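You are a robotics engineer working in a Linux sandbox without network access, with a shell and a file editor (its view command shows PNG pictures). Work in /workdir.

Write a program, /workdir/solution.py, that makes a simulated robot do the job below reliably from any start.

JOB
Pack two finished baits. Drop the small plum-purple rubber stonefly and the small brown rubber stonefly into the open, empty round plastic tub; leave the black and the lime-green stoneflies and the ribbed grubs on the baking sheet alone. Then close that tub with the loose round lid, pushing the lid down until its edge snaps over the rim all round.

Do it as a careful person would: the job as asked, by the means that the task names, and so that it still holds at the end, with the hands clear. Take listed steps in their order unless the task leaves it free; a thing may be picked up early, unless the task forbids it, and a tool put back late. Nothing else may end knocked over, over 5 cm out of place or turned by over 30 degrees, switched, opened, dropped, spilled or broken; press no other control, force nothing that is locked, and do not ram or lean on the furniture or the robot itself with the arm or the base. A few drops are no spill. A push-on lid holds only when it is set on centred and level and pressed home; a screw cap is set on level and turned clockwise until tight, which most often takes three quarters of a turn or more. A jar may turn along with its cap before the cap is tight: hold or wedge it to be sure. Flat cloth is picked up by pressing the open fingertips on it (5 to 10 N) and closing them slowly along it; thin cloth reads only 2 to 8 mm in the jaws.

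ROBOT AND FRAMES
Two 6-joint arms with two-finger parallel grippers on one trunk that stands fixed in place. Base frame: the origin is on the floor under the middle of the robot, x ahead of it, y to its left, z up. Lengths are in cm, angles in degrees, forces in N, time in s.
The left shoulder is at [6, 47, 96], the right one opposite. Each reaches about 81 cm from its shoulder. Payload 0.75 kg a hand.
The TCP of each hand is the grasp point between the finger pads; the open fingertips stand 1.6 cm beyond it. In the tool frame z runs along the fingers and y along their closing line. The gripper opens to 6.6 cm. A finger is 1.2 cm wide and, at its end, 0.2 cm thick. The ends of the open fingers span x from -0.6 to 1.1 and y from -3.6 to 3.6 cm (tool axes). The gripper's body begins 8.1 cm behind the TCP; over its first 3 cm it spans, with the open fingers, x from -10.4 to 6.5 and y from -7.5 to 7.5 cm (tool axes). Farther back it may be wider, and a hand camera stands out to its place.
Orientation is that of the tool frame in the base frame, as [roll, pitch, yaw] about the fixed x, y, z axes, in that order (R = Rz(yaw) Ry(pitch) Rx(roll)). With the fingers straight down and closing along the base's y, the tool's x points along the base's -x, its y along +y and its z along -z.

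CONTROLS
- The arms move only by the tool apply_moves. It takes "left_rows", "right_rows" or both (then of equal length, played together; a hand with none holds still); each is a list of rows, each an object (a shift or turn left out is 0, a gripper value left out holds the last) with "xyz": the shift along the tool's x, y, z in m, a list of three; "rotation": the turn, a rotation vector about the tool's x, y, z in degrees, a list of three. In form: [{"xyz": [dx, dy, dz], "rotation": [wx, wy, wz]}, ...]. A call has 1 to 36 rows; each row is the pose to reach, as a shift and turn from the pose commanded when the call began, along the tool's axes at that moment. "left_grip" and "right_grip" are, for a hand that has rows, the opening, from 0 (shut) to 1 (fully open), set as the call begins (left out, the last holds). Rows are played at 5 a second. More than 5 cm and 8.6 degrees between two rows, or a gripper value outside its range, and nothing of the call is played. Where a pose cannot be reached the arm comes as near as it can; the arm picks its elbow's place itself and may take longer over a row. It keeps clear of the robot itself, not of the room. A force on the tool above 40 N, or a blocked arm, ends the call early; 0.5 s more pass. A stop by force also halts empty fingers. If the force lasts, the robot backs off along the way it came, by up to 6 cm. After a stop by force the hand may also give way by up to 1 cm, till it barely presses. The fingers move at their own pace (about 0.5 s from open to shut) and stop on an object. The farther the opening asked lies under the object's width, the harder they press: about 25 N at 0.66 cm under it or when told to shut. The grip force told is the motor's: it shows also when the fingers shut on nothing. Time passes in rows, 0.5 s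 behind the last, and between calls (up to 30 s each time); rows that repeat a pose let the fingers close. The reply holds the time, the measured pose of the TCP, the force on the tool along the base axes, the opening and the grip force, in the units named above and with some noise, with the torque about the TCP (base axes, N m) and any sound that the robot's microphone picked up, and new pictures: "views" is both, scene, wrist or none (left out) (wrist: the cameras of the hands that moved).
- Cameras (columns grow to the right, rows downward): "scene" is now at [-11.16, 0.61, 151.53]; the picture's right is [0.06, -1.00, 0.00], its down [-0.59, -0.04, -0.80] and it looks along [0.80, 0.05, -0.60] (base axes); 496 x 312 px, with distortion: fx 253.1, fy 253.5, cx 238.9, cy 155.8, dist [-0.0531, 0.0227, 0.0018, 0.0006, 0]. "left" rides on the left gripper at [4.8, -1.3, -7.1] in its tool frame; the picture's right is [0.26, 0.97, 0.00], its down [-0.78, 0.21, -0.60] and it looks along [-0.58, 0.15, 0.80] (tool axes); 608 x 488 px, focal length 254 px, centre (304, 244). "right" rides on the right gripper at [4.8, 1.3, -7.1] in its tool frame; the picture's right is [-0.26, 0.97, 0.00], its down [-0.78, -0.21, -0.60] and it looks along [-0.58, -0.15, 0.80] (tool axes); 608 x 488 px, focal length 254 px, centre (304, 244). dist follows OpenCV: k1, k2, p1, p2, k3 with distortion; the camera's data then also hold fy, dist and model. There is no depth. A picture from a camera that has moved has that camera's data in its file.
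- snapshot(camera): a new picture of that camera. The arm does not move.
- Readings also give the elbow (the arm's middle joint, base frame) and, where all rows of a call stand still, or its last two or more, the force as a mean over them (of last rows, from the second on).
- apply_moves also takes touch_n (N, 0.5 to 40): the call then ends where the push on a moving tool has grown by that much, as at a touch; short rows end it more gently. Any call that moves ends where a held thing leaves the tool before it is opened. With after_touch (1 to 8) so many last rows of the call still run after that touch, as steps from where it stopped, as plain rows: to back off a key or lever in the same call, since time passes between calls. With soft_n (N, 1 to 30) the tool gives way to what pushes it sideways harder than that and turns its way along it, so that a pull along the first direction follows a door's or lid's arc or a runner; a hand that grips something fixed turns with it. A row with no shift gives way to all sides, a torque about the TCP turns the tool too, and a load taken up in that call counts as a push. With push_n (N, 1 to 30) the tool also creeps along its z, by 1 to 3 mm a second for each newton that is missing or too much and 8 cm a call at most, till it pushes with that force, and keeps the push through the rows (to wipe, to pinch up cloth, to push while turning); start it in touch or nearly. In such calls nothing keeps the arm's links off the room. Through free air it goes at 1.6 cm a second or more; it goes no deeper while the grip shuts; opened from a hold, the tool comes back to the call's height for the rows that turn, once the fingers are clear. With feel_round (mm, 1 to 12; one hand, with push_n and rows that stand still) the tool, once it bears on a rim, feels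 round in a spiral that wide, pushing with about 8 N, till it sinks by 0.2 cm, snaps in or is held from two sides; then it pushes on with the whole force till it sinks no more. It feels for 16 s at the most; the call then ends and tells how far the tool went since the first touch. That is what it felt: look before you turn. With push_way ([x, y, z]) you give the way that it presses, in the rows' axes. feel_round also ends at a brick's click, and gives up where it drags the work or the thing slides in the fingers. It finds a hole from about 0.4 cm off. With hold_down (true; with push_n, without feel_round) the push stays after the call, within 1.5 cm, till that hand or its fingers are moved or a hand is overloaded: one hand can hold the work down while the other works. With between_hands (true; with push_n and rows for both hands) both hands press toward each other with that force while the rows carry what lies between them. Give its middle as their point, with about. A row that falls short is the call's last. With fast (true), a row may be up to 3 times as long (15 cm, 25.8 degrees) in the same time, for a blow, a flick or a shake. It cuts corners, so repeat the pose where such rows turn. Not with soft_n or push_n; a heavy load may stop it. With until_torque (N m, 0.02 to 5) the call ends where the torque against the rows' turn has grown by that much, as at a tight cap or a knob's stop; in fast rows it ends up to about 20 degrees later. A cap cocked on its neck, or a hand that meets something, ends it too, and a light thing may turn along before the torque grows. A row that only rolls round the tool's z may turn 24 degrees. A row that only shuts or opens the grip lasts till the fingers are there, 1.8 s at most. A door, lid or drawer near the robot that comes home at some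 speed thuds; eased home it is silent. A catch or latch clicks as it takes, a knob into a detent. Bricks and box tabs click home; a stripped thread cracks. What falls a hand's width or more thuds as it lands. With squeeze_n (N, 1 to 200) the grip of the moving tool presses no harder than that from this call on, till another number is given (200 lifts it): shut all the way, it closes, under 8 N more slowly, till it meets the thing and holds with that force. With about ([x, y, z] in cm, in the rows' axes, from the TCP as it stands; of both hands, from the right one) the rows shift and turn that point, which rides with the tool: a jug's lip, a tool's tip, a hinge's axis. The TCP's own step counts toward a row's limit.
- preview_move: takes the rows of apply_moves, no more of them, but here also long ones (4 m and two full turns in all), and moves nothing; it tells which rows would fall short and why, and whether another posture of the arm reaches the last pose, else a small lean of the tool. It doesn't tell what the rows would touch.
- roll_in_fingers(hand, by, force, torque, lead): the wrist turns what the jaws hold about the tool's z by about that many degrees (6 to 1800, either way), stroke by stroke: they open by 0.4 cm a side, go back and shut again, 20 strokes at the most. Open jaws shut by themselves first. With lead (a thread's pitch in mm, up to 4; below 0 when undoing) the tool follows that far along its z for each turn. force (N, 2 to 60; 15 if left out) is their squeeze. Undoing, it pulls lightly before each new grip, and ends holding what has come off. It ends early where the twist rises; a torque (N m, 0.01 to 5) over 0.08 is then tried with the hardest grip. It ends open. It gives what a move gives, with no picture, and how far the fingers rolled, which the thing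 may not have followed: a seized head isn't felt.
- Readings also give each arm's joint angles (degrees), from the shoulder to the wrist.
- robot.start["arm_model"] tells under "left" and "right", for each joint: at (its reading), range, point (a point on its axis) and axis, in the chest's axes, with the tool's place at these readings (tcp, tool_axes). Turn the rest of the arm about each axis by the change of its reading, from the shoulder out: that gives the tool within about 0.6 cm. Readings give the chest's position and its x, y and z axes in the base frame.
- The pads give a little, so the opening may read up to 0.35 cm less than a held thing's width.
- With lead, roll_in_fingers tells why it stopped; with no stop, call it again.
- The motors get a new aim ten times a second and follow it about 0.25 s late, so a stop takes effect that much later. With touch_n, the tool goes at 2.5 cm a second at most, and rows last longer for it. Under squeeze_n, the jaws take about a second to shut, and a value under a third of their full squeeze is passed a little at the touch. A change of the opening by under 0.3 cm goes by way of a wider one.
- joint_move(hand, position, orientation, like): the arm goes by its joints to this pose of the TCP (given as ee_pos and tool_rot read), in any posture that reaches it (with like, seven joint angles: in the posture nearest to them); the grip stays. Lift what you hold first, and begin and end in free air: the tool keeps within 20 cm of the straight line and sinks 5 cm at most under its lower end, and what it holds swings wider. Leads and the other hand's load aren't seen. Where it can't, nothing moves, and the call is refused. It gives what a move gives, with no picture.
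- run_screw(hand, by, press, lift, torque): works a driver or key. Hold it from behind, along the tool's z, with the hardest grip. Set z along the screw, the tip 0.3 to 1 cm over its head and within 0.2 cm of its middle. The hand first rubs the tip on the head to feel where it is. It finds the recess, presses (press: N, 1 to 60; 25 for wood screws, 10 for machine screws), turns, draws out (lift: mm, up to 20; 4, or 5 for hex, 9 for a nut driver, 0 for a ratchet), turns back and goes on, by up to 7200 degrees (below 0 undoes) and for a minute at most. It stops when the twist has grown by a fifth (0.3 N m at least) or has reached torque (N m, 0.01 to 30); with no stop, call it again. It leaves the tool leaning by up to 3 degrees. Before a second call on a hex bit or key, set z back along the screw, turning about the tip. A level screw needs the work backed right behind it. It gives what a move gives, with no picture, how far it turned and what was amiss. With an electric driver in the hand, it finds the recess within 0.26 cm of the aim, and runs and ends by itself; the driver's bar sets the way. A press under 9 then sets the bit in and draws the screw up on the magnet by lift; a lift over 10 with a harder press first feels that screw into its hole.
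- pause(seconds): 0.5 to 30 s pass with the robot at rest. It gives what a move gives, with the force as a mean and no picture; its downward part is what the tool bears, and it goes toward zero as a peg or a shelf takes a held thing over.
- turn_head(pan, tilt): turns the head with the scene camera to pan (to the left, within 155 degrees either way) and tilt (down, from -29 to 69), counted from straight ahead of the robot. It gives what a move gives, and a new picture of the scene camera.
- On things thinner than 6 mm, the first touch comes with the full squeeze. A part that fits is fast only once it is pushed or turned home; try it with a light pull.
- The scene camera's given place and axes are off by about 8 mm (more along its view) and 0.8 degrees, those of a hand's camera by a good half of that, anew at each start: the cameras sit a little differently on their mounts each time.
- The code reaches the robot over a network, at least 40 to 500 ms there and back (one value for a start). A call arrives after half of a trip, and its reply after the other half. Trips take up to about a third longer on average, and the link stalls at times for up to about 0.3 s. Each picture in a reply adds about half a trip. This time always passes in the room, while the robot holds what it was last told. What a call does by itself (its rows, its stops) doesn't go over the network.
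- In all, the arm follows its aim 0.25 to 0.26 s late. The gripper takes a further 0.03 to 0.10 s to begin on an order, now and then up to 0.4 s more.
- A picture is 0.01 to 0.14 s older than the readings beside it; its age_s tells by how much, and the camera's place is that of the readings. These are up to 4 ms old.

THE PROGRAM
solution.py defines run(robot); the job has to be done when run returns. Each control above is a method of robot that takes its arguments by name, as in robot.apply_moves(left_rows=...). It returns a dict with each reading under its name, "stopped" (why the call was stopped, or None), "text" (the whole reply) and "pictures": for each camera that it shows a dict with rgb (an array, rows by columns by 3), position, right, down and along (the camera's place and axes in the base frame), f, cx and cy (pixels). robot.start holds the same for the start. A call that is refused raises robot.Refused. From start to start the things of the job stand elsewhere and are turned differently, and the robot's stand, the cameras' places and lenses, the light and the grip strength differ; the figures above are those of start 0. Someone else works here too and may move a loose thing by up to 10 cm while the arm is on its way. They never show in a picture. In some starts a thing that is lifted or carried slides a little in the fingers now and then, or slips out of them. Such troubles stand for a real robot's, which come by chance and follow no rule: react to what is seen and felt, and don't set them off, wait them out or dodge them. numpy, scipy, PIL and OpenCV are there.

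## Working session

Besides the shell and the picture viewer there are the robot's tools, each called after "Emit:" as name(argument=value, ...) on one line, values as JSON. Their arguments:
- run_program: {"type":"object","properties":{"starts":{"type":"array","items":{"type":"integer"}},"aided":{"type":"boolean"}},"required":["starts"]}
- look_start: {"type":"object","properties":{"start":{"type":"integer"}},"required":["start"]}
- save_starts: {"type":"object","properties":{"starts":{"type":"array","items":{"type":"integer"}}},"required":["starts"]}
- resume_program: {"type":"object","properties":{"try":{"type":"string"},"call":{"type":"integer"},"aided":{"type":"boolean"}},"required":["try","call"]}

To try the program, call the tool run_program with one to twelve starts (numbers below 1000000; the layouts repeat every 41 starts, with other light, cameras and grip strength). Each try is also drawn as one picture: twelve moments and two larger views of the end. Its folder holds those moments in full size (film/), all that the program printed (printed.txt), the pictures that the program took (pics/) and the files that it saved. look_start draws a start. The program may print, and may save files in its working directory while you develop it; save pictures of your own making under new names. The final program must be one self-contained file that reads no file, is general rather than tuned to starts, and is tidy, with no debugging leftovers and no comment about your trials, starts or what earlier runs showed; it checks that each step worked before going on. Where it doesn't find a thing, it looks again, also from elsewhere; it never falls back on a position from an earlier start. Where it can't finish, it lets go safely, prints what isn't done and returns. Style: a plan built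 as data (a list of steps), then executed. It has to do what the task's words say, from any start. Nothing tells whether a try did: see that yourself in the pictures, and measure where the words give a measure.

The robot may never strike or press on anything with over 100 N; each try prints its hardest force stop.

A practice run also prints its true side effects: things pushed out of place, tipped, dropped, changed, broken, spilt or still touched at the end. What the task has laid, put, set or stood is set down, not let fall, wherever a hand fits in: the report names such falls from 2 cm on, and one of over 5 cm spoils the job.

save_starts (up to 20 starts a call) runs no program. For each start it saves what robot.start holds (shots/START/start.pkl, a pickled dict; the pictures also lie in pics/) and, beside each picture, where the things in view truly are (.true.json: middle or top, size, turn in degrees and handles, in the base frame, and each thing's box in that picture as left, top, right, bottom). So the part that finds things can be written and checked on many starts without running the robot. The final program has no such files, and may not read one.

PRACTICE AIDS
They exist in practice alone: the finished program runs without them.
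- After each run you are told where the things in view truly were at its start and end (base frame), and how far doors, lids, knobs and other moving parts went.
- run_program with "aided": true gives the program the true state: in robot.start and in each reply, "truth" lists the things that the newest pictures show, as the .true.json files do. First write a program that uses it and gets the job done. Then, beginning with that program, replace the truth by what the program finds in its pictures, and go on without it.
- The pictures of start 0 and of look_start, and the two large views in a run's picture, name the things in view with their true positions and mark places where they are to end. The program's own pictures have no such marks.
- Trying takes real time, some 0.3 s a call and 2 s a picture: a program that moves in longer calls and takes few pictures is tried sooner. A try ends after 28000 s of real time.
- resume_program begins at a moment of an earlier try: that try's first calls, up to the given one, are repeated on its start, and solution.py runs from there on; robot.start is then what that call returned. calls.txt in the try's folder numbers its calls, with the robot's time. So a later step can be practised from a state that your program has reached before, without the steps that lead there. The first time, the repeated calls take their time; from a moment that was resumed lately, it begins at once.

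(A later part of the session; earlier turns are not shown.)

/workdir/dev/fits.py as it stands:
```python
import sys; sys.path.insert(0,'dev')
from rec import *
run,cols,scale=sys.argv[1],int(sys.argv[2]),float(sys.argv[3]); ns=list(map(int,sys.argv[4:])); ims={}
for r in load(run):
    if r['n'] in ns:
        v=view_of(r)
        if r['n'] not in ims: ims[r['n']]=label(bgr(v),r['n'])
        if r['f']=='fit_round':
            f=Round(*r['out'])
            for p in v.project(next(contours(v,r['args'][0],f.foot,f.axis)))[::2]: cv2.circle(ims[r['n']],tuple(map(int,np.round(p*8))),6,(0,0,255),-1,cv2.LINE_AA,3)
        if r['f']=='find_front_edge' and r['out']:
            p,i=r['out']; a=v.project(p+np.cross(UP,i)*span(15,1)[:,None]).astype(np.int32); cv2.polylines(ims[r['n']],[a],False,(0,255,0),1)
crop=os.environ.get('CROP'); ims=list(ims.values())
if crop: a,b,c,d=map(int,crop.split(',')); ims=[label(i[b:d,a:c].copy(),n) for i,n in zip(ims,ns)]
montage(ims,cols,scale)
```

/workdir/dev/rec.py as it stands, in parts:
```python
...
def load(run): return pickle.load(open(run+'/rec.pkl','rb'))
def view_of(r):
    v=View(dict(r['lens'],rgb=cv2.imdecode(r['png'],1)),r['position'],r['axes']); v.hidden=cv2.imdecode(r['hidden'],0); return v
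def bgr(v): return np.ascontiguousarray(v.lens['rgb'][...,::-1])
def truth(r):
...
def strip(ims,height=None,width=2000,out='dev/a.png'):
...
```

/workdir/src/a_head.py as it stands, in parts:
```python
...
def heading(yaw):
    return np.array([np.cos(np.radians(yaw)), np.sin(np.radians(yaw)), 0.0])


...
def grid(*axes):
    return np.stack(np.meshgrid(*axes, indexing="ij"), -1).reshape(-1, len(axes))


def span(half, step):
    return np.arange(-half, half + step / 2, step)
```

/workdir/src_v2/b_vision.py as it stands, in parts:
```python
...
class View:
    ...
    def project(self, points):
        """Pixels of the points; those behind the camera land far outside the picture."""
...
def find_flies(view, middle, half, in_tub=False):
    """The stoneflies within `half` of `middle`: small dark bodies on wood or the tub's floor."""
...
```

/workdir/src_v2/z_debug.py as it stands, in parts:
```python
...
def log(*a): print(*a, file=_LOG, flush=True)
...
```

```bash
cd /workdir && cut -c1-200 runs/022_start7/log.txt | grep -v '^     err' | sed -e 's/  */ /g; s/\[ /[/g; s/\. / /g' | head -150
```

```text
== find the things
#1 t1 l jm tip [29.65 47.06 116.83] op 6.59 q [0 -17 84 0 114 0.]
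#2 t2 l r4 tip [30.02 46.96 116.12] op 6.59 q [-0 -18 86 0 112 -0.]
#3 t4 r jm tip [29.13 -19.59 116.98] op 6.63 q [49 7 56 -0 118 49.]
#4 t7 r r14 tip [29.95 -46.89 116.06] op 6.63 q [0 -18 86 0 112 0.]
#5 turn_head None pl[44.5, 4.1, 94.3] y-81 tub[45.3, -7.5, 97.0] t0 br[49.1, 8.0, 94.3] y47 lid[52.0, -25.0, 94.6] t0
 fit_round [44.85 -7.82 94 ] axis [-0.1 0 ] sup 0.86 0.3s
 find_round ok 0.8s
 fit_round [52.34 -25.77 94 ] axis [0.2 -0.1] sup 0.87 0.2s
 find_round ok 0.6s
 find_front_edge [35.34 -25.48 94 ] -1.0 1.0s
 find_flies ['plum [24 -10.8 94 ] y166 l2.7', 'plum [24.2 1.5 94 ] y-180 l4.0', 'plum [24 -4.4 94 ] y-163 l1.3', 'brown [27.4 -39 94 ] y152 l2.1', 'brown [27.9 -13.2 94 ] y156 l2.
== look into the tub
#6 t18 r r20 tip [42.92 -9.8 107.57] op 6.63 q [45 26 49 -0 91 -0.]
#7 t19 r r4 tip [42.77 -9.83 107.55] op 6.63 q [45 25 49 -0 91 0.]
#8 snapshot right pl[44.5, 4.1, 94.3] y-81 tub[45.3, -7.5, 97.0] t0 br[49.1, 8.0, 94.3] y47 lid[52.0, -25.0, 94.6] t0
 mount_offset (array([0.44, -0.04, 0.24]), np.float32(0.6099072)) 0.2s
 fit_round [45.17 -6.99 94.16] axis [-1.3 -0.6] sup 0.81 0.3s
 find_round ok 0.4s
 find_flies ['plum [42.4 -9.3 94.2] y131 l5.0'] 0.0s
== pick up the plum stonefly
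== drop the plum stonefly
== pick up the brown stonefly
#9 t25 r r20 tip [29.97 -46.96 116.13] op 6.63 q [0 -18 85 -0 112 0.]
#10 t30 l r20 tip [46.98 9.99 104.44] op 6.59 q [-42 32 45 -0 89 -0.]
#11 snapshot left pl[44.5, 4.1, 94.3] y-81 tub[45.3, -7.5, 97.0] t0 br[49.1, 8.0, 94.3] y47 lid[52.0, -25.0, 94.6] t0
 mount_offset (array([0.04, -0.04, -0.08]), np.float32(0.7004469)) 0.2s
 find_flies ['plum [44.6 3.3 94 ] y96 l3.2', 'brown [49.4 7.9 94 ] y-135 l2.6'] 0.1s
#12 t35 l r14 tip [50.78 13.31 103.64] op 6.59 q [-26 41 34 -29 98 73.]
#13 snapshot left pl[44.5, 4.1, 94.3] y-81 tub[45.3, -7.5, 97.0] t0 br[49.1, 8.0, 94.3] y47 lid[52.0, -25.0, 94.6] t0
 find_flies ['plum [45.3 -3.9 94 ] y180 l3.6', 'plum [45 3.5 94 ] y96 l3.6', 'brown [49.8 8.2 94 ] y50 l2.4'] 0.0s
#14 t37 l r2 {'left_grip': 0.4545454545454546} tip [50.9 13.25 103.45] op 2.99 q [-26 41 34 -30 98 73.]
#15 t39 l r8 tip [49.75 8.12 97.45] op 2.99 q [-32 43 42 -28 86 73.]
#16 snapshot left pl[44.5, 4.1, 94.3] y-81 tub[45.3, -7.5, 97.0] t0 br[55.9, 13.7, 94.3] y45 lid[52.0, -25.0, 94.6] t0
 find_flies ['brown [48.7 11 94 ] y94 l1.9', 'brown [52.2 10.1 94 ] y-142 l2.8'] 0.0s
!! TROUBLE the brown stonefly has been moved
#17 t41 l r4 tip [50.09 10.01 99.76] op 2.99 q [-30 43 38 -29 91 72.]
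#18 t42 l jm tip [50.1 10.06 99.46] op 2.99 q [-30 43 38 -29 92 72.]
#19 t45 l r10 tip [41.66 14.89 111.69] op 2.99 q [-30 21 52 -29 99 68.]
== find the things
#20 t50 l r21 tip [29.78 47.05 116.15] op 2.99 q [0 -18 86 -0 112 -0.]
#21 turn_head None pl[44.5, 4.1, 94.3] y-81 tub[45.3, -7.5, 97.0] t0 br[55.9, 13.7, 94.3] y45 lid[52.0, -25.0, 94.6] t0
 fit_round [44.85 -7.83 94 ] axis [-0.1 0 ] sup 0.85 0.3s
 find_round ok 0.7s
 fit_round [51.83 -25.48 94 ] axis [-0 0.2] sup 0.83 0.3s
 find_round ok 0.6s
 find_front_edge [35.33 -25.19 94 ] -1.0 1.5s
 find_flies ['plum [24.1 -10.8 94 ] y168 l2.6', 'plum [24.2 1.5 94 ] y-179 l4.0', 'brown [27.4 -39 94 ] y154 l2.2', 'brown [27.9 -13.2 94 ] y156 l2.5', 'brown [29.9 9.7 94 ] y-166 l3
== look into the tub
#22 t61 r r20 tip [42.96 -9.96 107.6 ] op 6.63 q [45 25 49 -0 91 -0.]
#23 t62 r r4 tip [42.69 -9.72 107.63] op 6.63 q [45 25 49 0 90 -0.]
#24 snapshot right pl[44.5, 4.1, 94.3] y-81 tub[45.3, -7.5, 97.0] t0 br[55.9, 13.7, 94.3] y45 lid[52.0, -25.0, 94.6] t0
 mount_offset (array([0.42, -0.08, 0.2 ]), np.float32(0.62070876)) 0.2s
 fit_round [45.2 -7.02 94.17] axis [-1.2 -0.5] sup 0.81 0.4s
 find_round ok 0.4s
 find_flies ['plum [42.4 -9.3 94.2] y130 l5.0'] 0.0s
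== pick up the plum stonefly
== drop the plum stonefly
== pick up the brown stonefly
#25 t68 r r20 tip [29.96 -46.92 116.09] op 6.63 q [0 -18 86 0 112 0.]
#26 t74 l r22 tip [42.41 5.78 104.5 ] op 2.99 q [-49 31 46 0 88 0.]
#27 t76 l r2 {'left_grip': 1.0} tip [42.4 5.77 104.51] op 6.61 q [-49 31 46 0 88 0.]
#28 snapshot left pl[44.5, 4.1, 94.3] y-81 tub[45.3, -7.5, 97.0] t0 br[55.9, 13.7, 94.3] y45 lid[52.0, -25.0, 94.6] t0
 find_flies ['plum [44.5 3.2 94 ] y97 l3.3', 'brown [56.2 13.5 94 ] y-142 l2.5'] 0.1s
#29 t80 l r15 tip [50.94 11.74 103.24] op 6.61 q [-48 37 41 27 89 -64.]
#30 snapshot left pl[44.5, 4.1, 94.3] y-81 tub[45.3, -7.5, 97.0] t0 br[55.9, 13.7, 94.3] y45 lid[52.0, -25.0, 94.6] t0
 find_flies ['brown [56 13.7 94 ] y-151 l2.1'] 0.0s
#31 t82 l r2 {'left_grip': 0.4545454545454546} tip [50.94 11.8 103.24] op 2.99 q [-48 37 41 27 89 -64.]
#32 t84 l r7 tip [56.02 13.81 97.46] op 2.99 q [-42 42 45 26 80 -62.]
#33 snapshot left pl[44.5, 4.1, 94.3] y-81 tub[45.3, -7.5, 97.0] t0 br[55.9, 13.7, 94.3] y45 lid[52.0, -25.0, 94.6] t0
 find_flies ['brown [55.9 13.8 94 ] y-159 l2.2'] 0.0s
#34 t86 l r4 tip [55.85 13.83 95.29] op 2.99 q [-42 41 51 26 75 -64.]
#35 t90 l r11 {'push_n': 3} tip [55.9 13.81 94.43] op 3.0 q [-42 39 56 28 70 -67.]
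#36 snapshot left pl[44.5, 4.1, 94.3] y-81 tub[45.3, -7.5, 97.0] t0 br[55.9, 13.7, 94.3] y45 lid[52.0, -25.0, 94.6] t0
 find_flies ['brown [55.1 13.3 94.2] y-138 l4.6'] 0.0s
#37 t91 l r2 tip [55.66 13.95 95.14] op 3.01 q [-43 39 54 28 72 -66.]
#38 t92 l r1 tip [55.67 13.93 95.86] op 3.01 q [-42 39 53 27 73 -65.]
#39 t93 l jm tip [55.64 13.91 95.52] op 3.01 q [-43 39 53 27 73 -65.]
#40 t95 l r4 tip [55.02 13.44 95.56] op 3.01 q [-43 40 52 27 75 -66.]
#41 t98 l r11 {'push_n': 3} tip [55.14 13.19 94.37] op 2.96 q [-44 40 54 28 72 -68.]
#42 snapshot left pl[44.5, 4.1, 94.3] y-81 tub[45.3, -7.5, 97.0] t0 br[55.9, 13.7, 94.3] y45 lid[52.0, -25.0, 94.6] t0
 find_flies ['brown [52 10.3 94.1] y-138 l1.4', 'brown [55.5 13.6 94.1] y-149 l2.4'] 0.0s
#43 t101 l r2 {'left_grip': 0.0} tip [55.05 13.12 94.38] op 0.0 q [-44 40 54 28 72 -67.]
#44 t103 l r3 tip [54.89 13.23 95.52] op 0.0 q [-44 40 51 27 75 -65.]
#45 t104 l r1 tip [54.92 13.24 96.5 ] op 0.0 q [-43 40 50 27 77 -65.]
#46 t105 l jm tip [54.88 13.23 96.14] op 0.0 q [-44 40 49 27 77 -65.]
#47 t107 l r7 tip [51.03 11.78 103.4 ] op 0.0 q [-48 37 42 27 88 -64.]
!! TROUBLE the brown stonefly is not in the fingers
#48 t108 l r4 tip [48.96 11.28 107.62] op 0.0 q [-50 36 34 28 96 -62.]
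#49 t110 l jm tip [48.96 11.23 107.32] op 0.0 q [-50 37 34 28 96 -62.]
#50 t112 l r7 tip [45.05 15.78 112.01] op 0.0 q [-50 21 51 28 95 -62.]
== find the things
#51 t116 l r17 tip [29.93 46.95 116.12] op 0.0 q [-0 -18 86 0 112 -0.]
#52 turn_head None pl[44.5, 4.1, 94.3] y-81 tub[45.3, -7.5, 97.0] t0 br[60.8, 13.6, 94.3] y-22 lid[52.0, -25.0, 94.6] t0
 fit_round [44.85 -7.83 94 ] axis [-0.1 0 ] sup 0.85 0.3s
 find_round ok 0.8s
 fit_round [52.06 -25.54 94 ] axis [0.2 0.1] sup 0.85 0.3s
 find_round ok 0.6s
 find_front_edge [35.26 -25.25 94 ] -1.0 1.4s
 find_flies ['plum [24 -10.8 94 ] y166 l2.7', 'plum [24.1 1.5 94 ] y-179 l3.9', 'brown [27.4 -38.9 94 ] y152 l2.2', 'brown [27.9 -13.2 94 ] y155 l2.5', 'brown [29.8 9.7 94 ] y-167 l3
== look into the tub
#53 t126 r r20 tip [42.88 -9.88 107.57] op 6.63 q [45 25 50 0 90 -0.]
#54 t128 r r4 tip [42.84 -9.78 107.73] op 6.63 q [45 26 49 0 91 -0.]
#55 snapshot right pl[44.5, 4.1, 94.3] y-81 tub[45.3, -7.5, 97.0] t0 br[60.8, 13.6, 94.3] y-22 lid[52.0, -25.0, 94.6] t0
 mount_offset (array([0.42, -0.02, 0.24]), np.float32(0.6087292)) 0.2s
 fit_round [45.2 -7.05 94.19] axis [-1.2 -0.7] sup 0.82 0.4s
 find_round ok 0.4s
 find_flies ['plum [42.4 -9.4 94.2] y132 l4.7'] 0.0s
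== pick up the plum stonefly
== drop the plum stonefly
== pick up the brown stonefly
#56 t134 r r20 tip [30.2 -47.07 116.11] op 6.63 q [-0 -17 85 0 112 -0.]
#57 t139 l r21 tip [42.47 5.61 104.81] op 0.0 q [-49 32 44 -0 89 0.]
#58 t141 l r2 {'left_grip': 1.0} tip [42.47 5.6 104.82] op 6.6 q [-49 32 44 -0 89 0.]
#59 snapshot left pl[44.5, 4.1, 94.3] y-81 tub[45.3, -7.5, 97.0] t0 br[60.8, 13.6, 94.3] y-22 lid[52.0, -25.0, 94.6] t0
 find_flies ['plum [44.6 3.2 94 ] y98 l3.3'] 0.1s
#60 t145 l r10 tip [56.15 15.93 103.3 ] op 6.6 q [-32 26 60 -0 64 -0.]
#61 snapshot left pl[44.5, 4.1, 94.3] y-81 tub[45.3, -7.5, 97.0] t0 br[60.8, 13.6, 94.3] y-22 lid[52.0, -25.0, 94.6] t0
 find_flies ['brown [61.3 13.2 94 ] y151 l2.4'] 0.1s
#62 t147 l r4 tip [56.41 15.92 103.43] op 6.6 q [-32 27 59 2 64 -4.]
#63 snapshot left pl[44.5, 4.1, 94.3] y-81 tub[45.3, -7.5, 97.0] t0 br[60.8, 13.6, 94.3] y-22 lid[52.0, -25.0, 94.6] t0
 find_flies ['brown [61.4 13.2 94 ] y151 l2.4'] 0.0s
#64 t149 l r2 {'left_grip': 0.4545454545454546} tip [56.43 15.88 103.51] op 2.99 q [-32 27 58 2 65 -4.]
#65 t151 l r7 tip [61.3 13.27 97.42] op 2.99 q [-32 42 44 2 65 -3.]
#66 snapshot left pl[44.5, 4.1, 94.3] y-81 tub[45.3, -7.5, 97.0] t0 br[60.8, 13.6, 94.3] y-22 lid[52.0, -25.0, 94.6] t0
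 find_flies ['brown [61 13.4 94 ] y153 l2.7', 'brown [65.6 10 94 ] y-179 l1.6'] 0.0s
#67 t153 l r4 tip [61.02 13.45 95.5 ] op 2.99 q [-32 40 51 2 59 -3.]
#68 t156 l r11 {'push_n': 3} tip [61.01 13.47 94.54] op 2.99 q [-32 39 56 2 53 -4.]
#69 snapshot left pl[44.5, 4.1, 94.3] y-81 tub[45.3, -7.5, 97.0] t0 br[60.8, 13.6, 94.3] y-22 lid[52.0, -25.0, 94.6] t0
 find_flies ['brown [59.8 13.8 94.3] y162 l3.4', 'brown [60 17.3 94.3] y-179 l2.6'] 0.0s
#70 t158 l r2 tip [60.69 13.67 94.72] op 2.99 q [-32 39 55 2 55 -3.]
#71 t159 l r2 tip [60.81 13.64 96.31] op 2.99 q [-32 39 52 2 58 -3.]
#72 t160 l jm tip [60.78 13.63 95.96] op 2.99 q [-32 39 52 2 58 -3.]
#73 t162 l r4 tip [59.93 13.91 95.83] op 2.99 q [-32 37 56 2 57 -4.]
#74 t165 l r11 {'push_n': 3} tip [59.91 13.85 94.54] op 2.99 q [-32 36 61 2 51 -4.]
#75 snapshot left pl[44.5, 4.1, 94.3] y-81 tub[45.3, -7.5, 97.0] t0 br[60.8, 13.6, 94.3] y-22 lid[52.0, -25.0, 94.6] t0
 find_flies ['brown [60.2 13.7 94.3] y160 l4.5'] 0.0s
#76 t168 l r2 {'left_grip': 0.0} tip [59.98 14.14 94.54] op 0.01 q [-32 36 62 3 51 -4.]
#77 t169 l r3 tip [59.69 14.1 95.76] op 0.01 q [-32 36 59 2 55 -4.]
#78 t170 l r1 tip [59.68 14.04 96.37] op 0.01 q [-32 36 58 2 56 -4.]
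#79 t172 l jm tip [59.7 14.01 96.04] op 0.01 q [-32 36 58 2 56 -4.]
#80 t174 l r7 tip [56.48 15.8 103.51] op 0.01 q [-32 27 58 2 65 -4.]
!! TROUBLE the brown stonefly is not in the fingers
#81 t175 l r4 tip [54.74 16.89 107.46] op 0.01 q [-32 23 58 2 69 -4.]
#82 t176 l jm tip [54.75 16.94 107.2 ] op 0.01 q [-32 23 58 2 69 -4.]
#83 t178 l r6 tip [53.18 17.93 111.92] op 0.01 q [-32 21 52 2 77 -4.]
#84 t183 l r18 tip [29.73 46.78 116.13] op 0.01 q [-1 -18 86 0 113 -0.]
```

```bash
cd /workdir && python3 dev/rec.py runs/022_start7 3 1.0 8 13 16 33 36 42 66 69 75
```

```text
(no output)
```

View /workdir/dev/a.png

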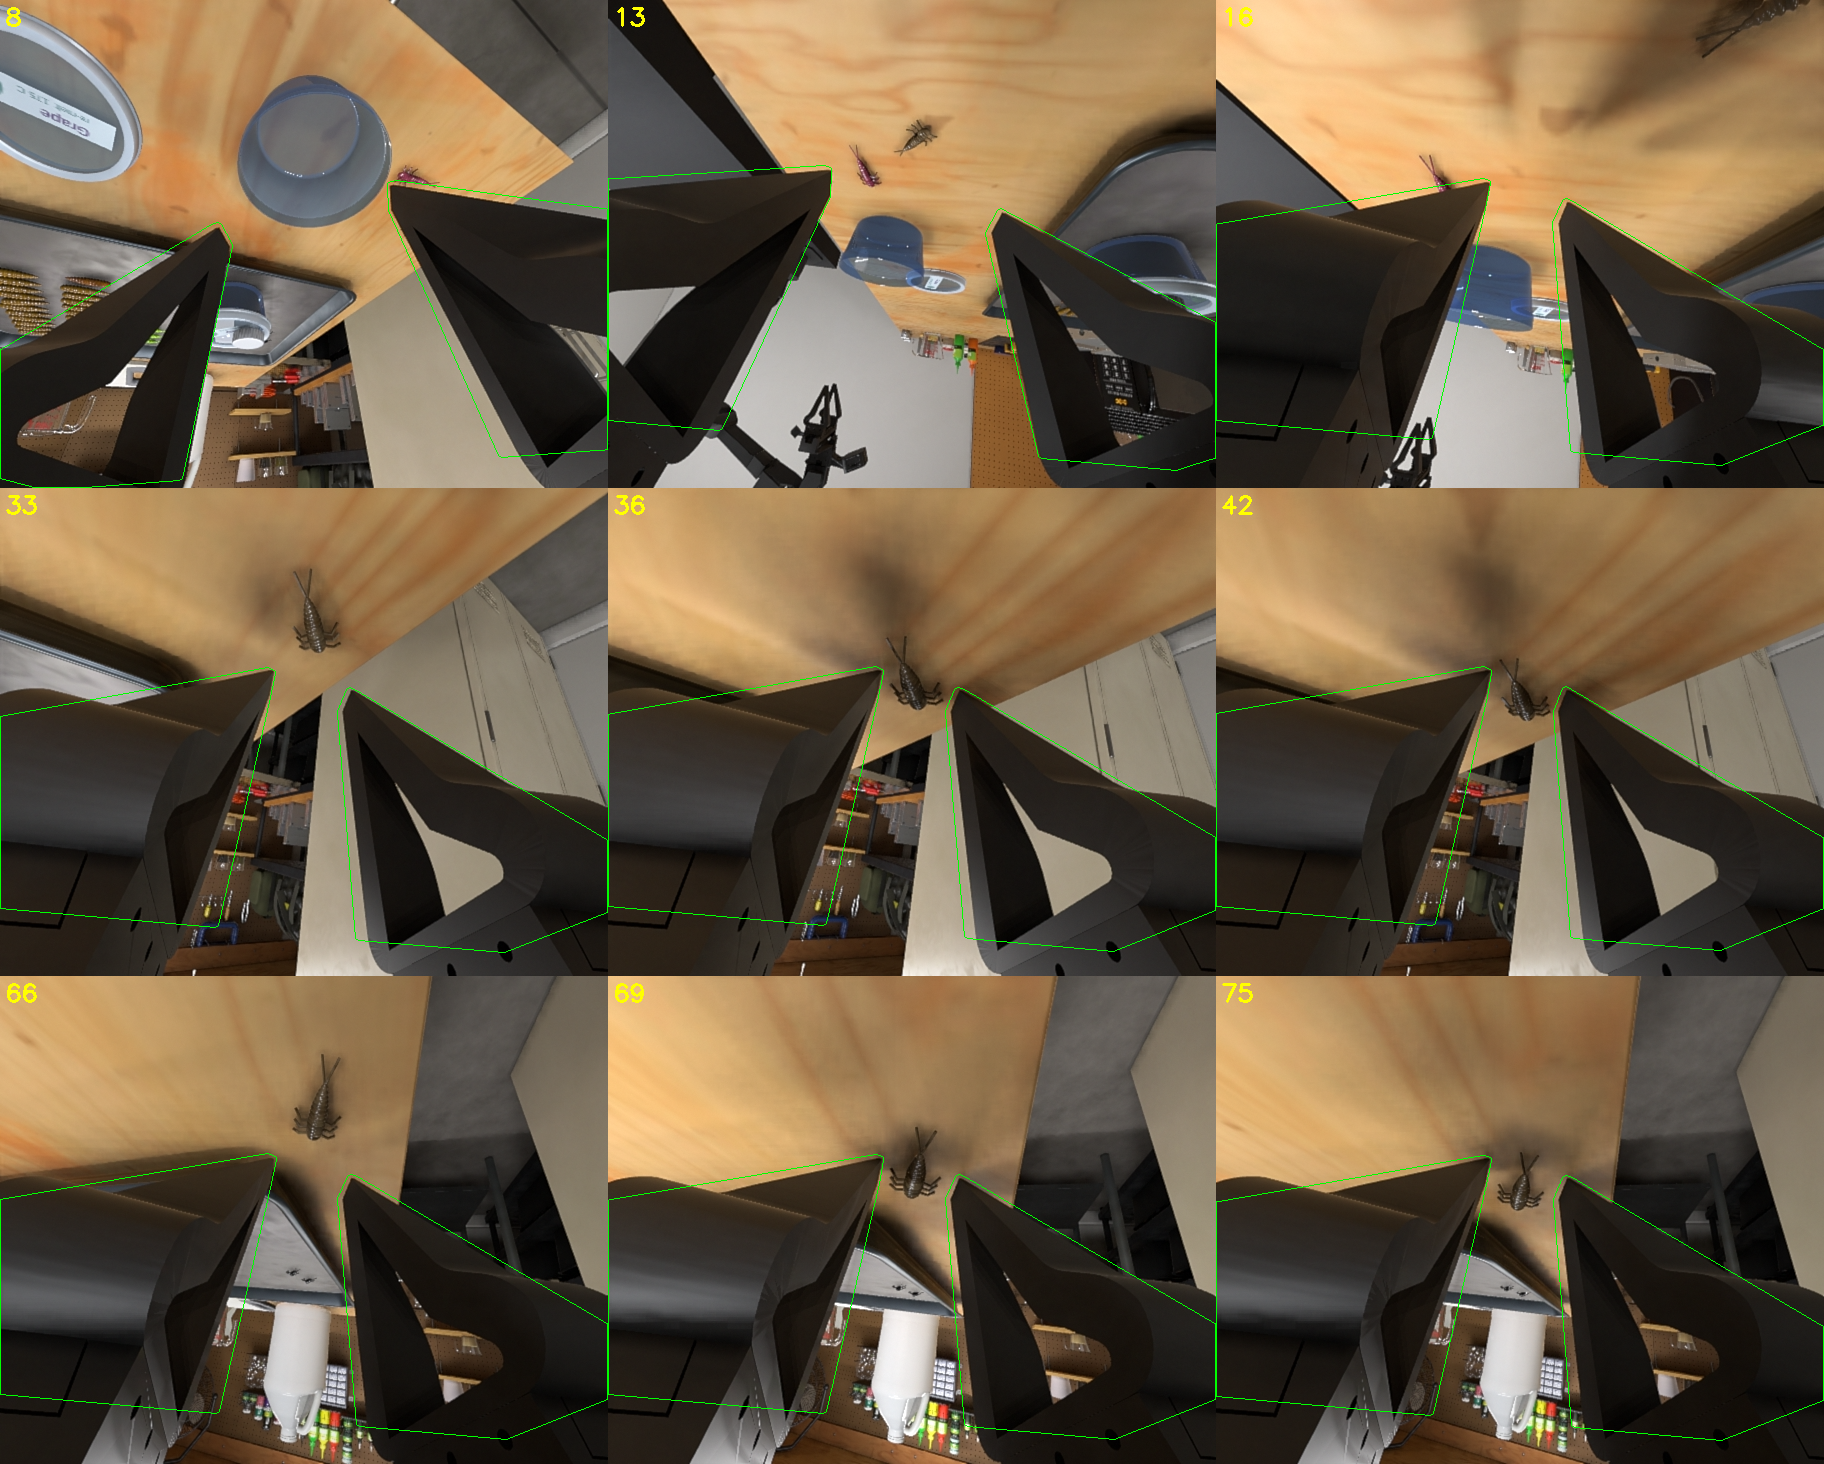

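```bash
cd /workdir && cat > dev/lg.sh <<'E'
#!/bin/bash
# compact log view: lg.sh RUN [from-pattern [to-pattern]]
grep -v '^     err\|find_round ok\|mount_offset' $1/log.txt | sed -e 's/  */ /g; s/\[ /[/g; s/\. / /g; s/ q \[[^]]*\]//; s/ [0-9.]*s$//; s/, /,/g' | cut -c1-${W:-170} | sed -n "/${2:-.}/,/${3:-NOSUCH}/p"
E
dev/lg.sh runs/022_start2 'pick up the brown' | grep -v 'r[0-9]* tip\|jm tip' | head -150
```

```text
== pick up the brown stonefly
#10 snapshot left pl[52.5,27.0,94.3] y27 tub[43.7,7.9,97.0] t0 br[42.5,29.9,94.3] y-133 lid[47.0,-10.0,94.6] t0
 find_flies ['brown [41.6 28.5 94 ] y51 l2.2','plum [52.1 26.4 94 ] y-148 l3.0']
#12 snapshot left pl[52.5,27.0,94.3] y27 tub[43.7,7.9,97.0] t0 br[42.5,29.9,94.3] y-133 lid[47.0,-10.0,94.6] t0
 find_flies ['brown [41.6 28.3 94 ] y49 l2.2','plum [51.7 25.9 94 ] y-156 l2.8']
#13 t27 l r2 {'left_grip': 0.4545454545454546} tip [41.51 28.55 105.01] op 3.02
#15 snapshot left pl[52.5,27.0,94.3] y27 tub[43.7,7.9,97.0] t0 br[42.5,29.9,94.3] y-133 lid[47.0,-10.0,94.6] t0
 find_flies ['brown [41.7 28.8 94 ] y49 l2.1']
#17 t34 l r11 {'push_n': 3} tip [41.9 28.8 94.16] op 2.89
#18 snapshot left pl[52.5,27.0,94.3] y27 tub[43.7,7.9,97.0] t0 br[42.5,29.9,94.3] y-133 lid[47.0,-10.0,94.6] t0
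 find_flies ['brown [42.1 29.6 94.2] y50 l3.2']
#23 t42 l r11 {'push_n': 3} tip [42.11 29.56 94.46] op 3.02
#24 snapshot left pl[52.5,27.0,94.3] y27 tub[43.7,7.9,97.0] t0 br[42.5,29.9,94.3] y-133 lid[47.0,-10.0,94.6] t0
 find_flies ['brown [41.8 28.6 94.5] y51 l1.7']
#29 t49 l r11 {'push_n': 3} tip [42.19 28.4 94.53] op 3.02
#30 snapshot left pl[52.5,27.0,94.3] y27 tub[43.7,7.9,97.0] t0 br[42.5,29.9,94.3] y-133 lid[47.0,-10.0,94.6] t0
 find_flies ['brown [41.9 28.9 94.5] y48 l2.6']
#31 t51 l r2 {'left_grip': 0.0} tip [42.24 28.39 94.32] op 0.01
!! TROUBLE the brown stonefly is not in the fingers
== find the things
#40 turn_head None pl[52.5,27.0,94.3] y27 tub[43.7,7.9,97.0] t0 br[43.9,29.9,94.3] y172
 fit_round [41.42 8.29 94 ] axis [0.1 0 ] sup 0.87
 fit_round [45.1 -9.1 94 ] axis [0.1 0 ] sup 0.77
 find_front_edge [29.41 -9.37 94 ] 1.0
 find_flies ['brown [12.7 0.8 94 ] y90 l2.2','brown [12.7 -3 94 ] y90 l5.0','brown [21.9 -25.3 94 ] y172 l4.5','brown [20.2 17.8 94 ] y117 l1.5','brown [22.8 9.8 94 ] y-1
== look into the tub
#42 t75 l r2 {'left_grip': 1.0} tip [40.19 9.78 107.75] op 6.58
#44 snapshot left pl[52.5,27.0,94.3] y27 tub[43.7,7.9,97.0] t0 br[43.9,29.9,94.3] y172 lid[47.0,-10.0,94.6] t0
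 fit_round [42.55 7.05 94.43] axis [2.1 4.3] sup 0.74
 find_flies ['plum [39.5 9.2 94.4] y58 l4.4']
== pick up the plum stonefly
== drop the plum stonefly
== pick up the brown stonefly
#46 snapshot left pl[52.5,27.0,94.3] y27 tub[43.7,7.9,97.0] t0 br[43.9,29.9,94.3] y172 lid[47.0,-10.0,94.6] t0
 find_flies ['brown [43 28.9 94 ] y175 l2.8','plum [52.2 26.3 94 ] y-147 l3.0']
#48 snapshot left pl[52.5,27.0,94.3] y27 tub[43.7,7.9,97.0] t0 br[43.9,29.9,94.3] y172 lid[47.0,-10.0,94.6] t0
 find_flies ['brown [43 28.8 94 ] y176 l2.6','plum [52.3 26.2 94 ] y-151 l3.2']
#49 t85 l r2 {'left_grip': 0.4545454545454546} tip [43.03 28.86 104.98] op 2.99
#51 snapshot left pl[52.5,27.0,94.3] y27 tub[43.7,7.9,97.0] t0 br[43.9,29.9,94.3] y172 lid[47.0,-10.0,94.6] t0
 find_flies ['brown [43 29.3 94 ] y-180 l2.4']
#53 t92 l r11 {'push_n': 3} tip [43.12 29.33 94.2 ] op 2.96
#54 snapshot left pl[52.5,27.0,94.3] y27 tub[43.7,7.9,97.0] t0 br[43.9,29.9,94.3] y172 lid[47.0,-10.0,94.6] t0
 find_flies ['brown [42.9 29.6 94.2] y-171 l1.9']
#55 t94 l r2 {'left_grip': 0.0} tip [43.14 29.31 94.14] op 0.62
== drop the brown stonefly
#61 snapshot left pl[52.5,27.0,94.3] y27 tub[43.7,7.9,97.0] t0 br[41.9,8.1,108.4] y133 lid[47.0,-10.0,94.6] t0
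 fit_round [42.9 6.91 94.33] axis [-0.8 5.5] sup 0.59
 find_flies []
#66 t112 l r2 {'left_grip': 0.24242424242424246} tip [43.34 6.32 95.58] op 1.59
#69 t117 l r2 {'left_grip': 1.0} tip [41.11 8.61 108.93] op 6.53
#71 snapshot left pl[52.5,27.0,94.3] y27 tub[43.6,7.6,97.0] t0 br[43.9,5.5,94.7] y130 lid[47.0,-10.0,94.6] t0
 fit_round [42.47 6.68 94.49] axis [2.7 4.2] sup 0.79
 find_flies ['plum [39.4 9 94.5] y56 l3.7','brown [42.6 5 94.5] y155 l1.9']
== slide the lid over the edge
#74 snapshot right pl[52.5,27.0,94.3] y27 tub[43.6,7.6,97.0] t0 br[43.9,5.5,94.7] y130 lid[47.0,-10.0,94.6] t0
 fit_round [46.91 -9.29 94.02] axis [-0.1 -1.3] sup 0.88
#76 t134 r r2 {'right_grip': 0.393939393939394} tip [44.59 -9.53 102.22] op 2.59
#78 t139 r r11 {'push_n': 4} tip [44.89 -9.25 95.42] op 2.61
#79 t142 r r15 {'push_n': 4} tip [35.27 -9.49 95.43] op 2.6
#84 t149 r r2 {'right_grip': 1.0} tip [34.24 -9.5 104.92] op 6.59
#85 snapshot right pl[52.5,27.0,94.3] y27 tub[43.6,7.6,97.0] t0 br[43.9,5.5,94.7] y130 lid[37.3,-10.5,94.6] t0
 fit_round [37.15 -9.84 93.88] axis [-0.7 -1.9] sup 0.94
 find_front_edge [30.76 -10.07 93.88] 2.0
#87 t153 r r2 {'right_grip': 0.393939393939394} tip [39.21 -9.66 102.04] op 2.62
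#89 t158 r r11 {'push_n': 4} tip [39.12 -9.86 95.33] op 2.58
#90 t160 r r8 {'push_n': 4} tip [36.2 -10.16 95.36] op 2.61
#95 t167 r r2 {'right_grip': 1.0} tip [30.96 -10.02 104.94] op 6.59
#96 snapshot right pl[52.5,27.0,94.3] y27 tub[43.6,7.6,97.0] t0 br[43.9,5.5,94.7] y130 lid[34.1,-10.9,94.6] t0
 fit_round [33.88 -10.23 93.91] axis [-0.5 -1.7] sup 0.97
 find_front_edge [30.09 -9.96 93.91] -4.0
#98 t172 r r2 {'right_grip': 0.393939393939394} tip [35.95 -10.24 102.13] op 2.59
#100 t176 r r11 {'push_n': 4} tip [35.93 -10.54 95.35] op 2.59
#101 t178 r r6 {'push_n': 4} tip [35.41 -10.63 95.34] op 2.58
#106 t185 r r2 {'right_grip': 1.0} tip [30.3 -10.06 105.07] op 6.61
#107 snapshot right pl[52.5,27.0,94.3] y27 tub[43.6,7.6,97.0] t0 br[43.9,5.5,94.7] y130 lid[33.4,-11.1,94.6] t0
 fit_round [33.12 -10.44 93.88] axis [-0.4 -1.2] sup 0.92
 find_front_edge [29.93 -10.16 93.88] -5.0
== pinch the lid
#112 snapshot left pl[52.5,27.0,94.3] y27 tub[43.6,7.6,97.0] t0 br[43.9,5.5,94.7] y130 lid[33.4,-11.1,94.6] t0
 fit_round [34.29 -8.91 92.74] axis [3.9 1.1] sup 0.74
#114 snapshot left pl[52.5,27.0,94.3] y27 tub[43.6,7.6,97.0] t0 br[43.9,5.5,94.7] y130 lid[33.4,-11.1,94.6] t0
 fit_round [35.07 -8.73 93.2 ] axis [3 1.4] sup 0.98
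#116 snapshot left pl[52.5,27.0,94.3] y27 tub[43.6,7.6,97.0] t0 br[43.9,5.5,94.7] y130 lid[33.4,-11.1,94.6] t0
 fit_round [35.03 -8.96 93.41] axis [3 1.7] sup 0.99
#118 snapshot left pl[52.5,27.0,94.3] y27 tub[43.6,7.6,97.0] t0 br[43.9,5.5,94.7] y130 lid[33.4,-11.1,94.6] t0
 fit_round [34.98 -8.97 93.38] axis [3.1 1.7] sup 0.99
#120 snapshot left pl[52.5,27.0,94.3] y27 tub[43.6,7.6,97.0] t0 br[43.9,5.5,94.7] y130 lid[33.4,-11.1,94.6] t0
 fit_round [34.98 -8.99 93.38] axis [3.1 1.6] sup 0.99
#121 t210 l r2 {'left_grip': 0.0} tip [30.5 -6.79 95.05] op 1.1
#122 snapshot left pl[52.5,27.0,94.3] y27 tub[43.6,7.6,97.0] t0 br[43.9,5.5,94.7] y130 lid[33.5,-11.2,95.0] t4
 fit_round [35.08 -8.99 93.83] axis [7 -0.3] sup 0.84
== hook the lid on the tub
#125 snapshot left pl[52.5,27.0,94.3] y27 tub[43.6,7.6,97.0] t0 br[43.9,5.5,94.7] y130 lid[39.0,6.1,110.2] t15
 fit_round [39.61 8.06 108.8 ] axis [15.2 -6.5] sup 0.76
 fit_round [42.96 8.99 93.07] axis [4.1 2.4] sup 0.74
#127 snapshot left pl[52.5,27.0,94.3] y27 tub[43.6,7.6,97.0] t0 br[43.9,5.5,94.7] y130 lid[43.4,6.9,102.9] t19
 fit_round [44.1 8.96 101.93] axis [19.3 -4.4] sup 0.73
 fit_round [43.82 9.15 93.66] axis [3.4 2.7] sup 0.49
#129 snapshot left pl[52.5,27.0,94.3] y27 tub[43.6,7.6,97.0] t0 br[43.9,5.5,94.7] y130 lid[44.1,6.9,101.4] t18
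 fit_round [44.95 9.04 100.53] axis [18.7 -4.2] sup 0.75
 fit_round [43.99 9.24 93.77] axis [3.3 2.8] sup 0.46
#131 snapshot left pl[52.5,27.0,94.3] y27 tub[43.6,7.6,97.0] t0 br[43.9,5.5,94.7] y130 lid[43.7,7.3,101.6] t18
 fit_round [44.55 9.47 100.77] axis [18.3 -4.1] sup 0.74
 fit_round [44.02 9.29 93.78] axis [3.2 2.8] sup 0.46
#133 snapshot left pl[52.5,27.0,94.3] y27 tub[43.2,7.8,97.0] t0 br[43.5,5.7,94.7] y131 lid[43.3,7.7,101.5] t18
 fit_round [44.09 9.86 100.57] axis [18.9 -3.4] sup 0.74
 fit_round [43.61 9.51 93.76] axis [3.3 2.8] sup 0.47
== let the lid down
#134 t230 l r2 {'left_grip': 0.4545454545454546} tip [39.83 12.04 102.92] op 3.0
#135 t231 l r2 {'left_grip': 1.0} tip [39.83 12.03 102.98] op 6.61
#137 snapshot left pl[52.5,27.0,94.3] y27 tub[43.3,7.8,97.0] t0 br[43.7,5.7,94.7] y132 lid[43.4,7.8,99.7] t0
 fit_round [44.33 9.94 98.76] axis [2.6 2.8] sup 0.88
#140 snapshot left pl[52.5,27.0,94.3] y27 tub[43.3,7.8,97.0] t0 br[43.7,5.7,94.7] y132 lid[43.4,7.8,99.7] t0
 fit_round [43.41 9.29 98.03] axis [3.3 2.6] sup 0.74
 fit_round [42.49 9.31 93.66] axis [3.5 1 ] sup 0.22
== press the lid home
#144 snapshot left pl[52.5,27.0,94.3] y27 tub[43.3,7.8,97.0] t0 br[43.7,5.7,94.7] y132 lid[43.4,7.8,99.7] t0
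 fit_round [42.56 7.19 99.4 ] axis [2.1 4 ] sup 0.86
#145 t248 l r2 {'left_grip': 0.8030303030303031} tip [42.15 10.73 108.94] op 5.28
#147 t254 l r16 {'push_n': 15} tip [42.7 6.85 100.69] op 5.27
#153 t266 l r16 {'push_n': 15} tip [42.42 7.2 101.02] op 5.23 heard: snap
!! TROUBLE the left arm can't reach there
== press the lid home
#161 t279 l r2 {'left_grip': 1.0} tip [40.84 9.25 110.1 ] op 6.62
#162 snapshot left pl[52.5,27.0,94.3] y27 tub[43.2,8.0,97.0] t0 br[43.5,5.9,94.7] y131 lid[43.2,8.0,99.6] t0
 fit_round [42.33 7.22 99.17] axis [2.6 4 ] sup 0.90
#163 t281 l r2 {'left_grip': 0.8030303030303031} tip [40.95 9.18 110.09] op 5.29
#165 t287 l r16 {'push_n': 15} tip [42.3 6.89 100.77] op 5.27
#170 t298 l r16 {'push_n': 15} tip [42.22 7.09 101.29] op 5.2
```

```bash
cd /workdir && python3 - <<'E'
import json
for t in json.load(open('shots/2/pics/000_scene.true.json'))['things']:
    if 'stonefly' in t['name'] and t['name'][0] in 'pb' and 'black' not in t['name']: print(t)
E
```

```text
{'name': 'plum stonefly', 'centre': [52.5, 27.0, 94.3], 'size': [3.6, 0.8, 0.7], 'yaw': 27.0, 'tilt': 0, 'foot_top_z': [94.0, 94.7]}
{'name': 'brown stonefly', 'centre': [42.5, 29.9, 94.3], 'size': [2.7, 0.8, 0.7], 'yaw': -133.0, 'tilt': 0, 'foot_top_z': [94.0, 94.7], 'box': [112, 208, 119, 215]}
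```

```bash
cd /workdir && CROP=180,80,440,300 python3 dev/fits.py runs/022_start2 3 2.4 15 18 24 30 51 54; grep -n 'heard' runs/022_start2/log.txt | cut -c1-150; sed -n '/^#14 /,/^#36 /p' runs/022_start2/log.txt | grep -v snapshot | cut -c1-140 | sed -e 's/  */ /g'
```

```text
304:#153 t266 l r16 {'push_n': 15} tip [ 42.42   7.2  101.02] op 5.23 q [-48.  27.  60.   1.  79.  87.] heard: snap
#14 t30 l r7 tip [41.59 28.34 97.6 ] op 3.02 q [-27. 9. 91. -0. 80. -79.]
 err [-0.05 0.01 0.1 ] [-0. -0. 0.1]
 find_flies ['brown [41.7 28.8 94. ] y49 l2.1'] 0.0s
#16 t31 l r4 tip [41.79 28.82 95.44] op 3.02 q [-26. 10. 94. 0. 76. -78.]
 err [ 0.04 0.02 -0.06] [ 0.1 0.1 -0.1]
#17 t34 l r11 {'push_n': 3} tip [41.9 28.8 94.16] op 2.89 q [-26. 11. 96. 0. 73. -78.]
 find_flies ['brown [42.1 29.6 94.2] y50 l3.2'] 0.0s
#19 t35 l r2 tip [41.51 29.01 94.58] op 3.02 q [-26. 11. 95. 0. 75. -78.]
#20 t36 l r2 tip [41.52 29.01 95.32] op 3.02 q [-26. 11. 94. 0. 77. -78.]
#21 t37 l jm tip [41.57 28.98 95.29] op 3.02 q [-26. 11. 93. 0. 77. -78.]
#22 t39 l r4 tip [42.03 29.56 95.59] op 3.02 q [-25. 10. 94. -0. 76. -77.]
 err [-0.05 -0.02 -0.07] [-0.1 0.1 -0.1]
#23 t42 l r11 {'push_n': 3} tip [42.11 29.56 94.46] op 3.02 q [-25. 10. 96. -0. 73. -76.]
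 find_flies ['brown [41.8 28.6 94.5] y51 l1.7'] 0.0s
#25 t43 l r2 tip [41.74 29.78 94.87] op 3.02 q [-25. 10. 96. -0. 75. -76.]
#26 t44 l r2 tip [41.86 29.71 95.84] op 3.02 q [-25. 10. 94. -0. 77. -76.]
#27 t45 l jm tip [41.84 29.7 95.77] op 3.02 q [-25. 10. 94. -0. 77. -76.]
#28 t46 l r4 tip [41.87 28.62 95.87] op 3.02 q [-27. 10. 93. 0. 77. -78.]
 err [ 0.02 0.03 -0.09] [ 0.1 0.1 -0. ]
#29 t49 l r11 {'push_n': 3} tip [42.19 28.4 94.53] op 3.02 q [-27. 11. 95. 0. 73. -78.]
 find_flies ['brown [41.9 28.9 94.5] y48 l2.6'] 0.0s
#31 t51 l r2 {'left_grip': 0.0} tip [42.24 28.39 94.32] op 0.01 q [-27. 11. 95. 0. 73. -78.]
#32 t52 l r3 tip [41.94 28.51 95.29] op 0.01 q [-27. 11. 93. 0. 76. -78.]
#33 t54 l r2 tip [42.02 28.47 96.15] op 0.01 q [-27. 11. 91. 0. 78. -78.]
#34 t54 l jm tip [42.03 28.43 96.08] op 0.01 q [-27. 11. 91. 0. 78. -78.]
#35 t56 l r7 tip [ 41.46 28.54 104.98] op 0.01 q [-27. 8. 78. -0. 94. -78.]
 err [-0.09 0.02 -0.02] [-0. 0.3 0.1]
!! TROUBLE the brown stonefly is not in the fingers
#36 t58 l r5 tip [ 41.21 28.57 109.88] op 0.01 q [-27. 8. 69. -0. 102. -79.]
```

View /workdir/dev/a.png

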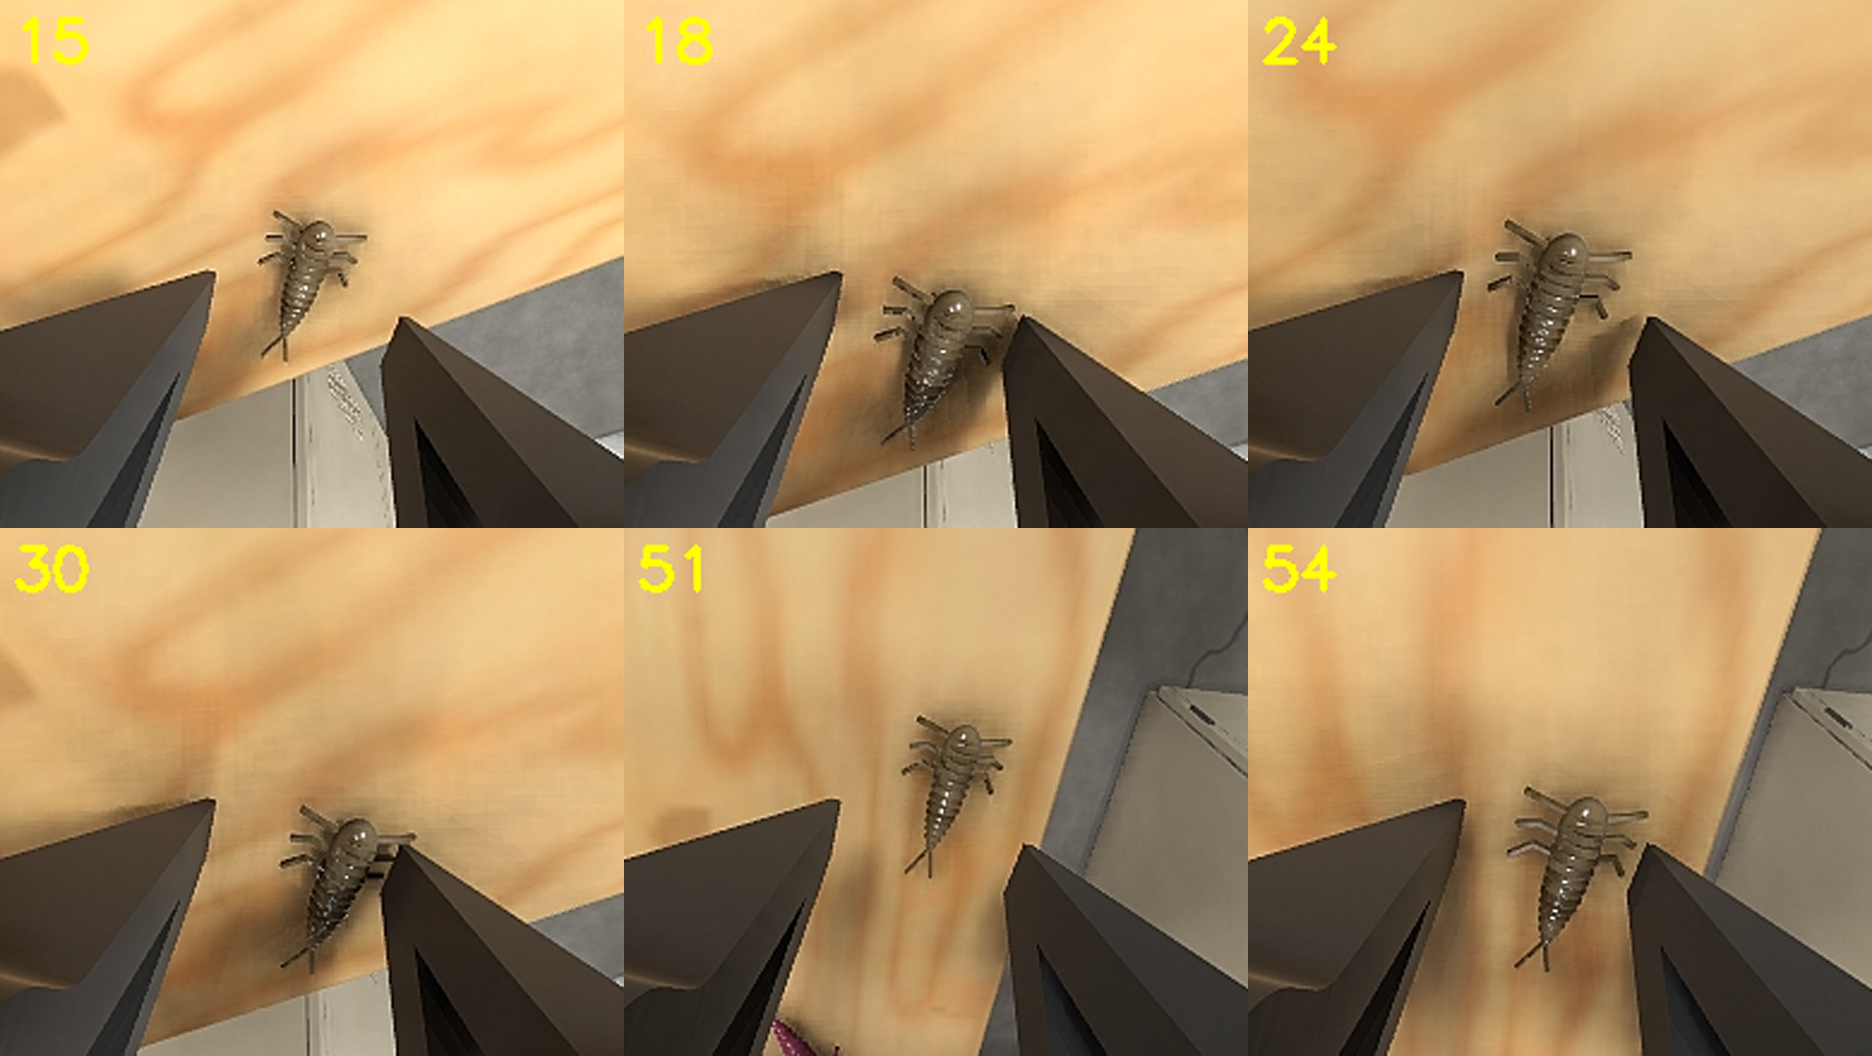

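```bash
cd /workdir && cat > dev/t_fly.py <<'E'
import sys; sys.path.insert(0,'dev')
from rec import *
import glob
# usage: t_fly.py tub|bench|scene RUN...
mode=sys.argv[1]; ims=[]
for run in sys.argv[2:]:
    for r in load(run):
        if r['f']!='find_flies': continue
        in_tub=bool(r['kw'].get('in_tub') or (len(r['args'])>2 and r['args'][2])); scene='dist' in r['lens'] and r['lens']['dist'] is not None
        if mode!=('tub' if in_tub else 'scene' if scene else 'bench'): continue
        v=view_of(r); mid,half=r['args'][:2]; F=find_flies(v,mid,half,in_tub); T=truth(r)
        print(run[5:],r['n'],' '.join('%s%s l%.1f e%s'%(f.kind[0],f.place[:2].round(1),f.length,((f.place-T[f.kind]['centre'])[:2].round(1) if f.kind in T else '?')) for f in F if mode!='scene' or f.place[0]>28),'| T',' '.join(k[0] for k in('plum','brown') if k in T and np.linalg.norm((T[k]['centre']-mid)[:2])<half*(0.9 if in_tub else 1) and T[k]['centre'][2]<96))
        h=min(half,6); c=mid if in_tub or not F else F[0].place; h=h if in_tub else 3.5
        ax=span(h,h/110); P=(c+grid(ax,ax,[0.6 if in_tub else 0.4])).reshape(len(ax),-1,3); uv=v.project(P).astype(np.float32)
        top=cv2.remap(bgr(v),uv[...,0],uv[...,1],cv2.INTER_LINEAR)
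        for f in F:
            a,b=[((f.place+s*f.length/2*heading(f.yaw)-c)[1::-1]*110/h+110).astype(int) for s in(-1,1)]
            cv2.line(top,tuple(map(int,a)),tuple(map(int,b)),(0,255,0) if f.kind=='brown' else (255,255,0),1)
        cv2.putText(top,'%s %d'%(run[5:].replace('_start','/'),r['n']),(2,14),0,0.45,(0,255,255),1); ims.append(top)
strip(ims)
E
python3 dev/t_fly.py tub runs/011_start1 runs/022_start2 runs/022_start7
```

```text
011_start1 25  | T 
011_start1 33 p[31.2 12.7] l2.7 e[-1.1 -0.4] | T p
011_start1 50 p[31.2 12.6] l2.9 e[-1.1 -0.5] | T p
011_start1 57 p[31.3 12.5] l3.2 e[-1.  -0.6] b[32.5 13.9] l1.8 e[-0.9 -0.8] | T p b
022_start2 8 p[39.3  9.2] l4.2 e[-13.2 -17.8] | T 
022_start2 44 p[39.5  9.2] l4.4 e[-13.  -17.8] | T 
022_start2 61  | T 
022_start2 71 p[39.4  9. ] l3.7 e[-13.1 -18. ] b[42.6  5. ] l1.9 e[-1.3 -0.5] | T b
022_start7 8 p[42.4 -9.3] l5.0 e[ -2.1 -13.4] | T 
022_start7 24 p[42.4 -9.3] l5.0 e[ -2.1 -13.4] | T 
022_start7 55 p[42.4 -9.4] l4.7 e[ -2.1 -13.5] | T 
```

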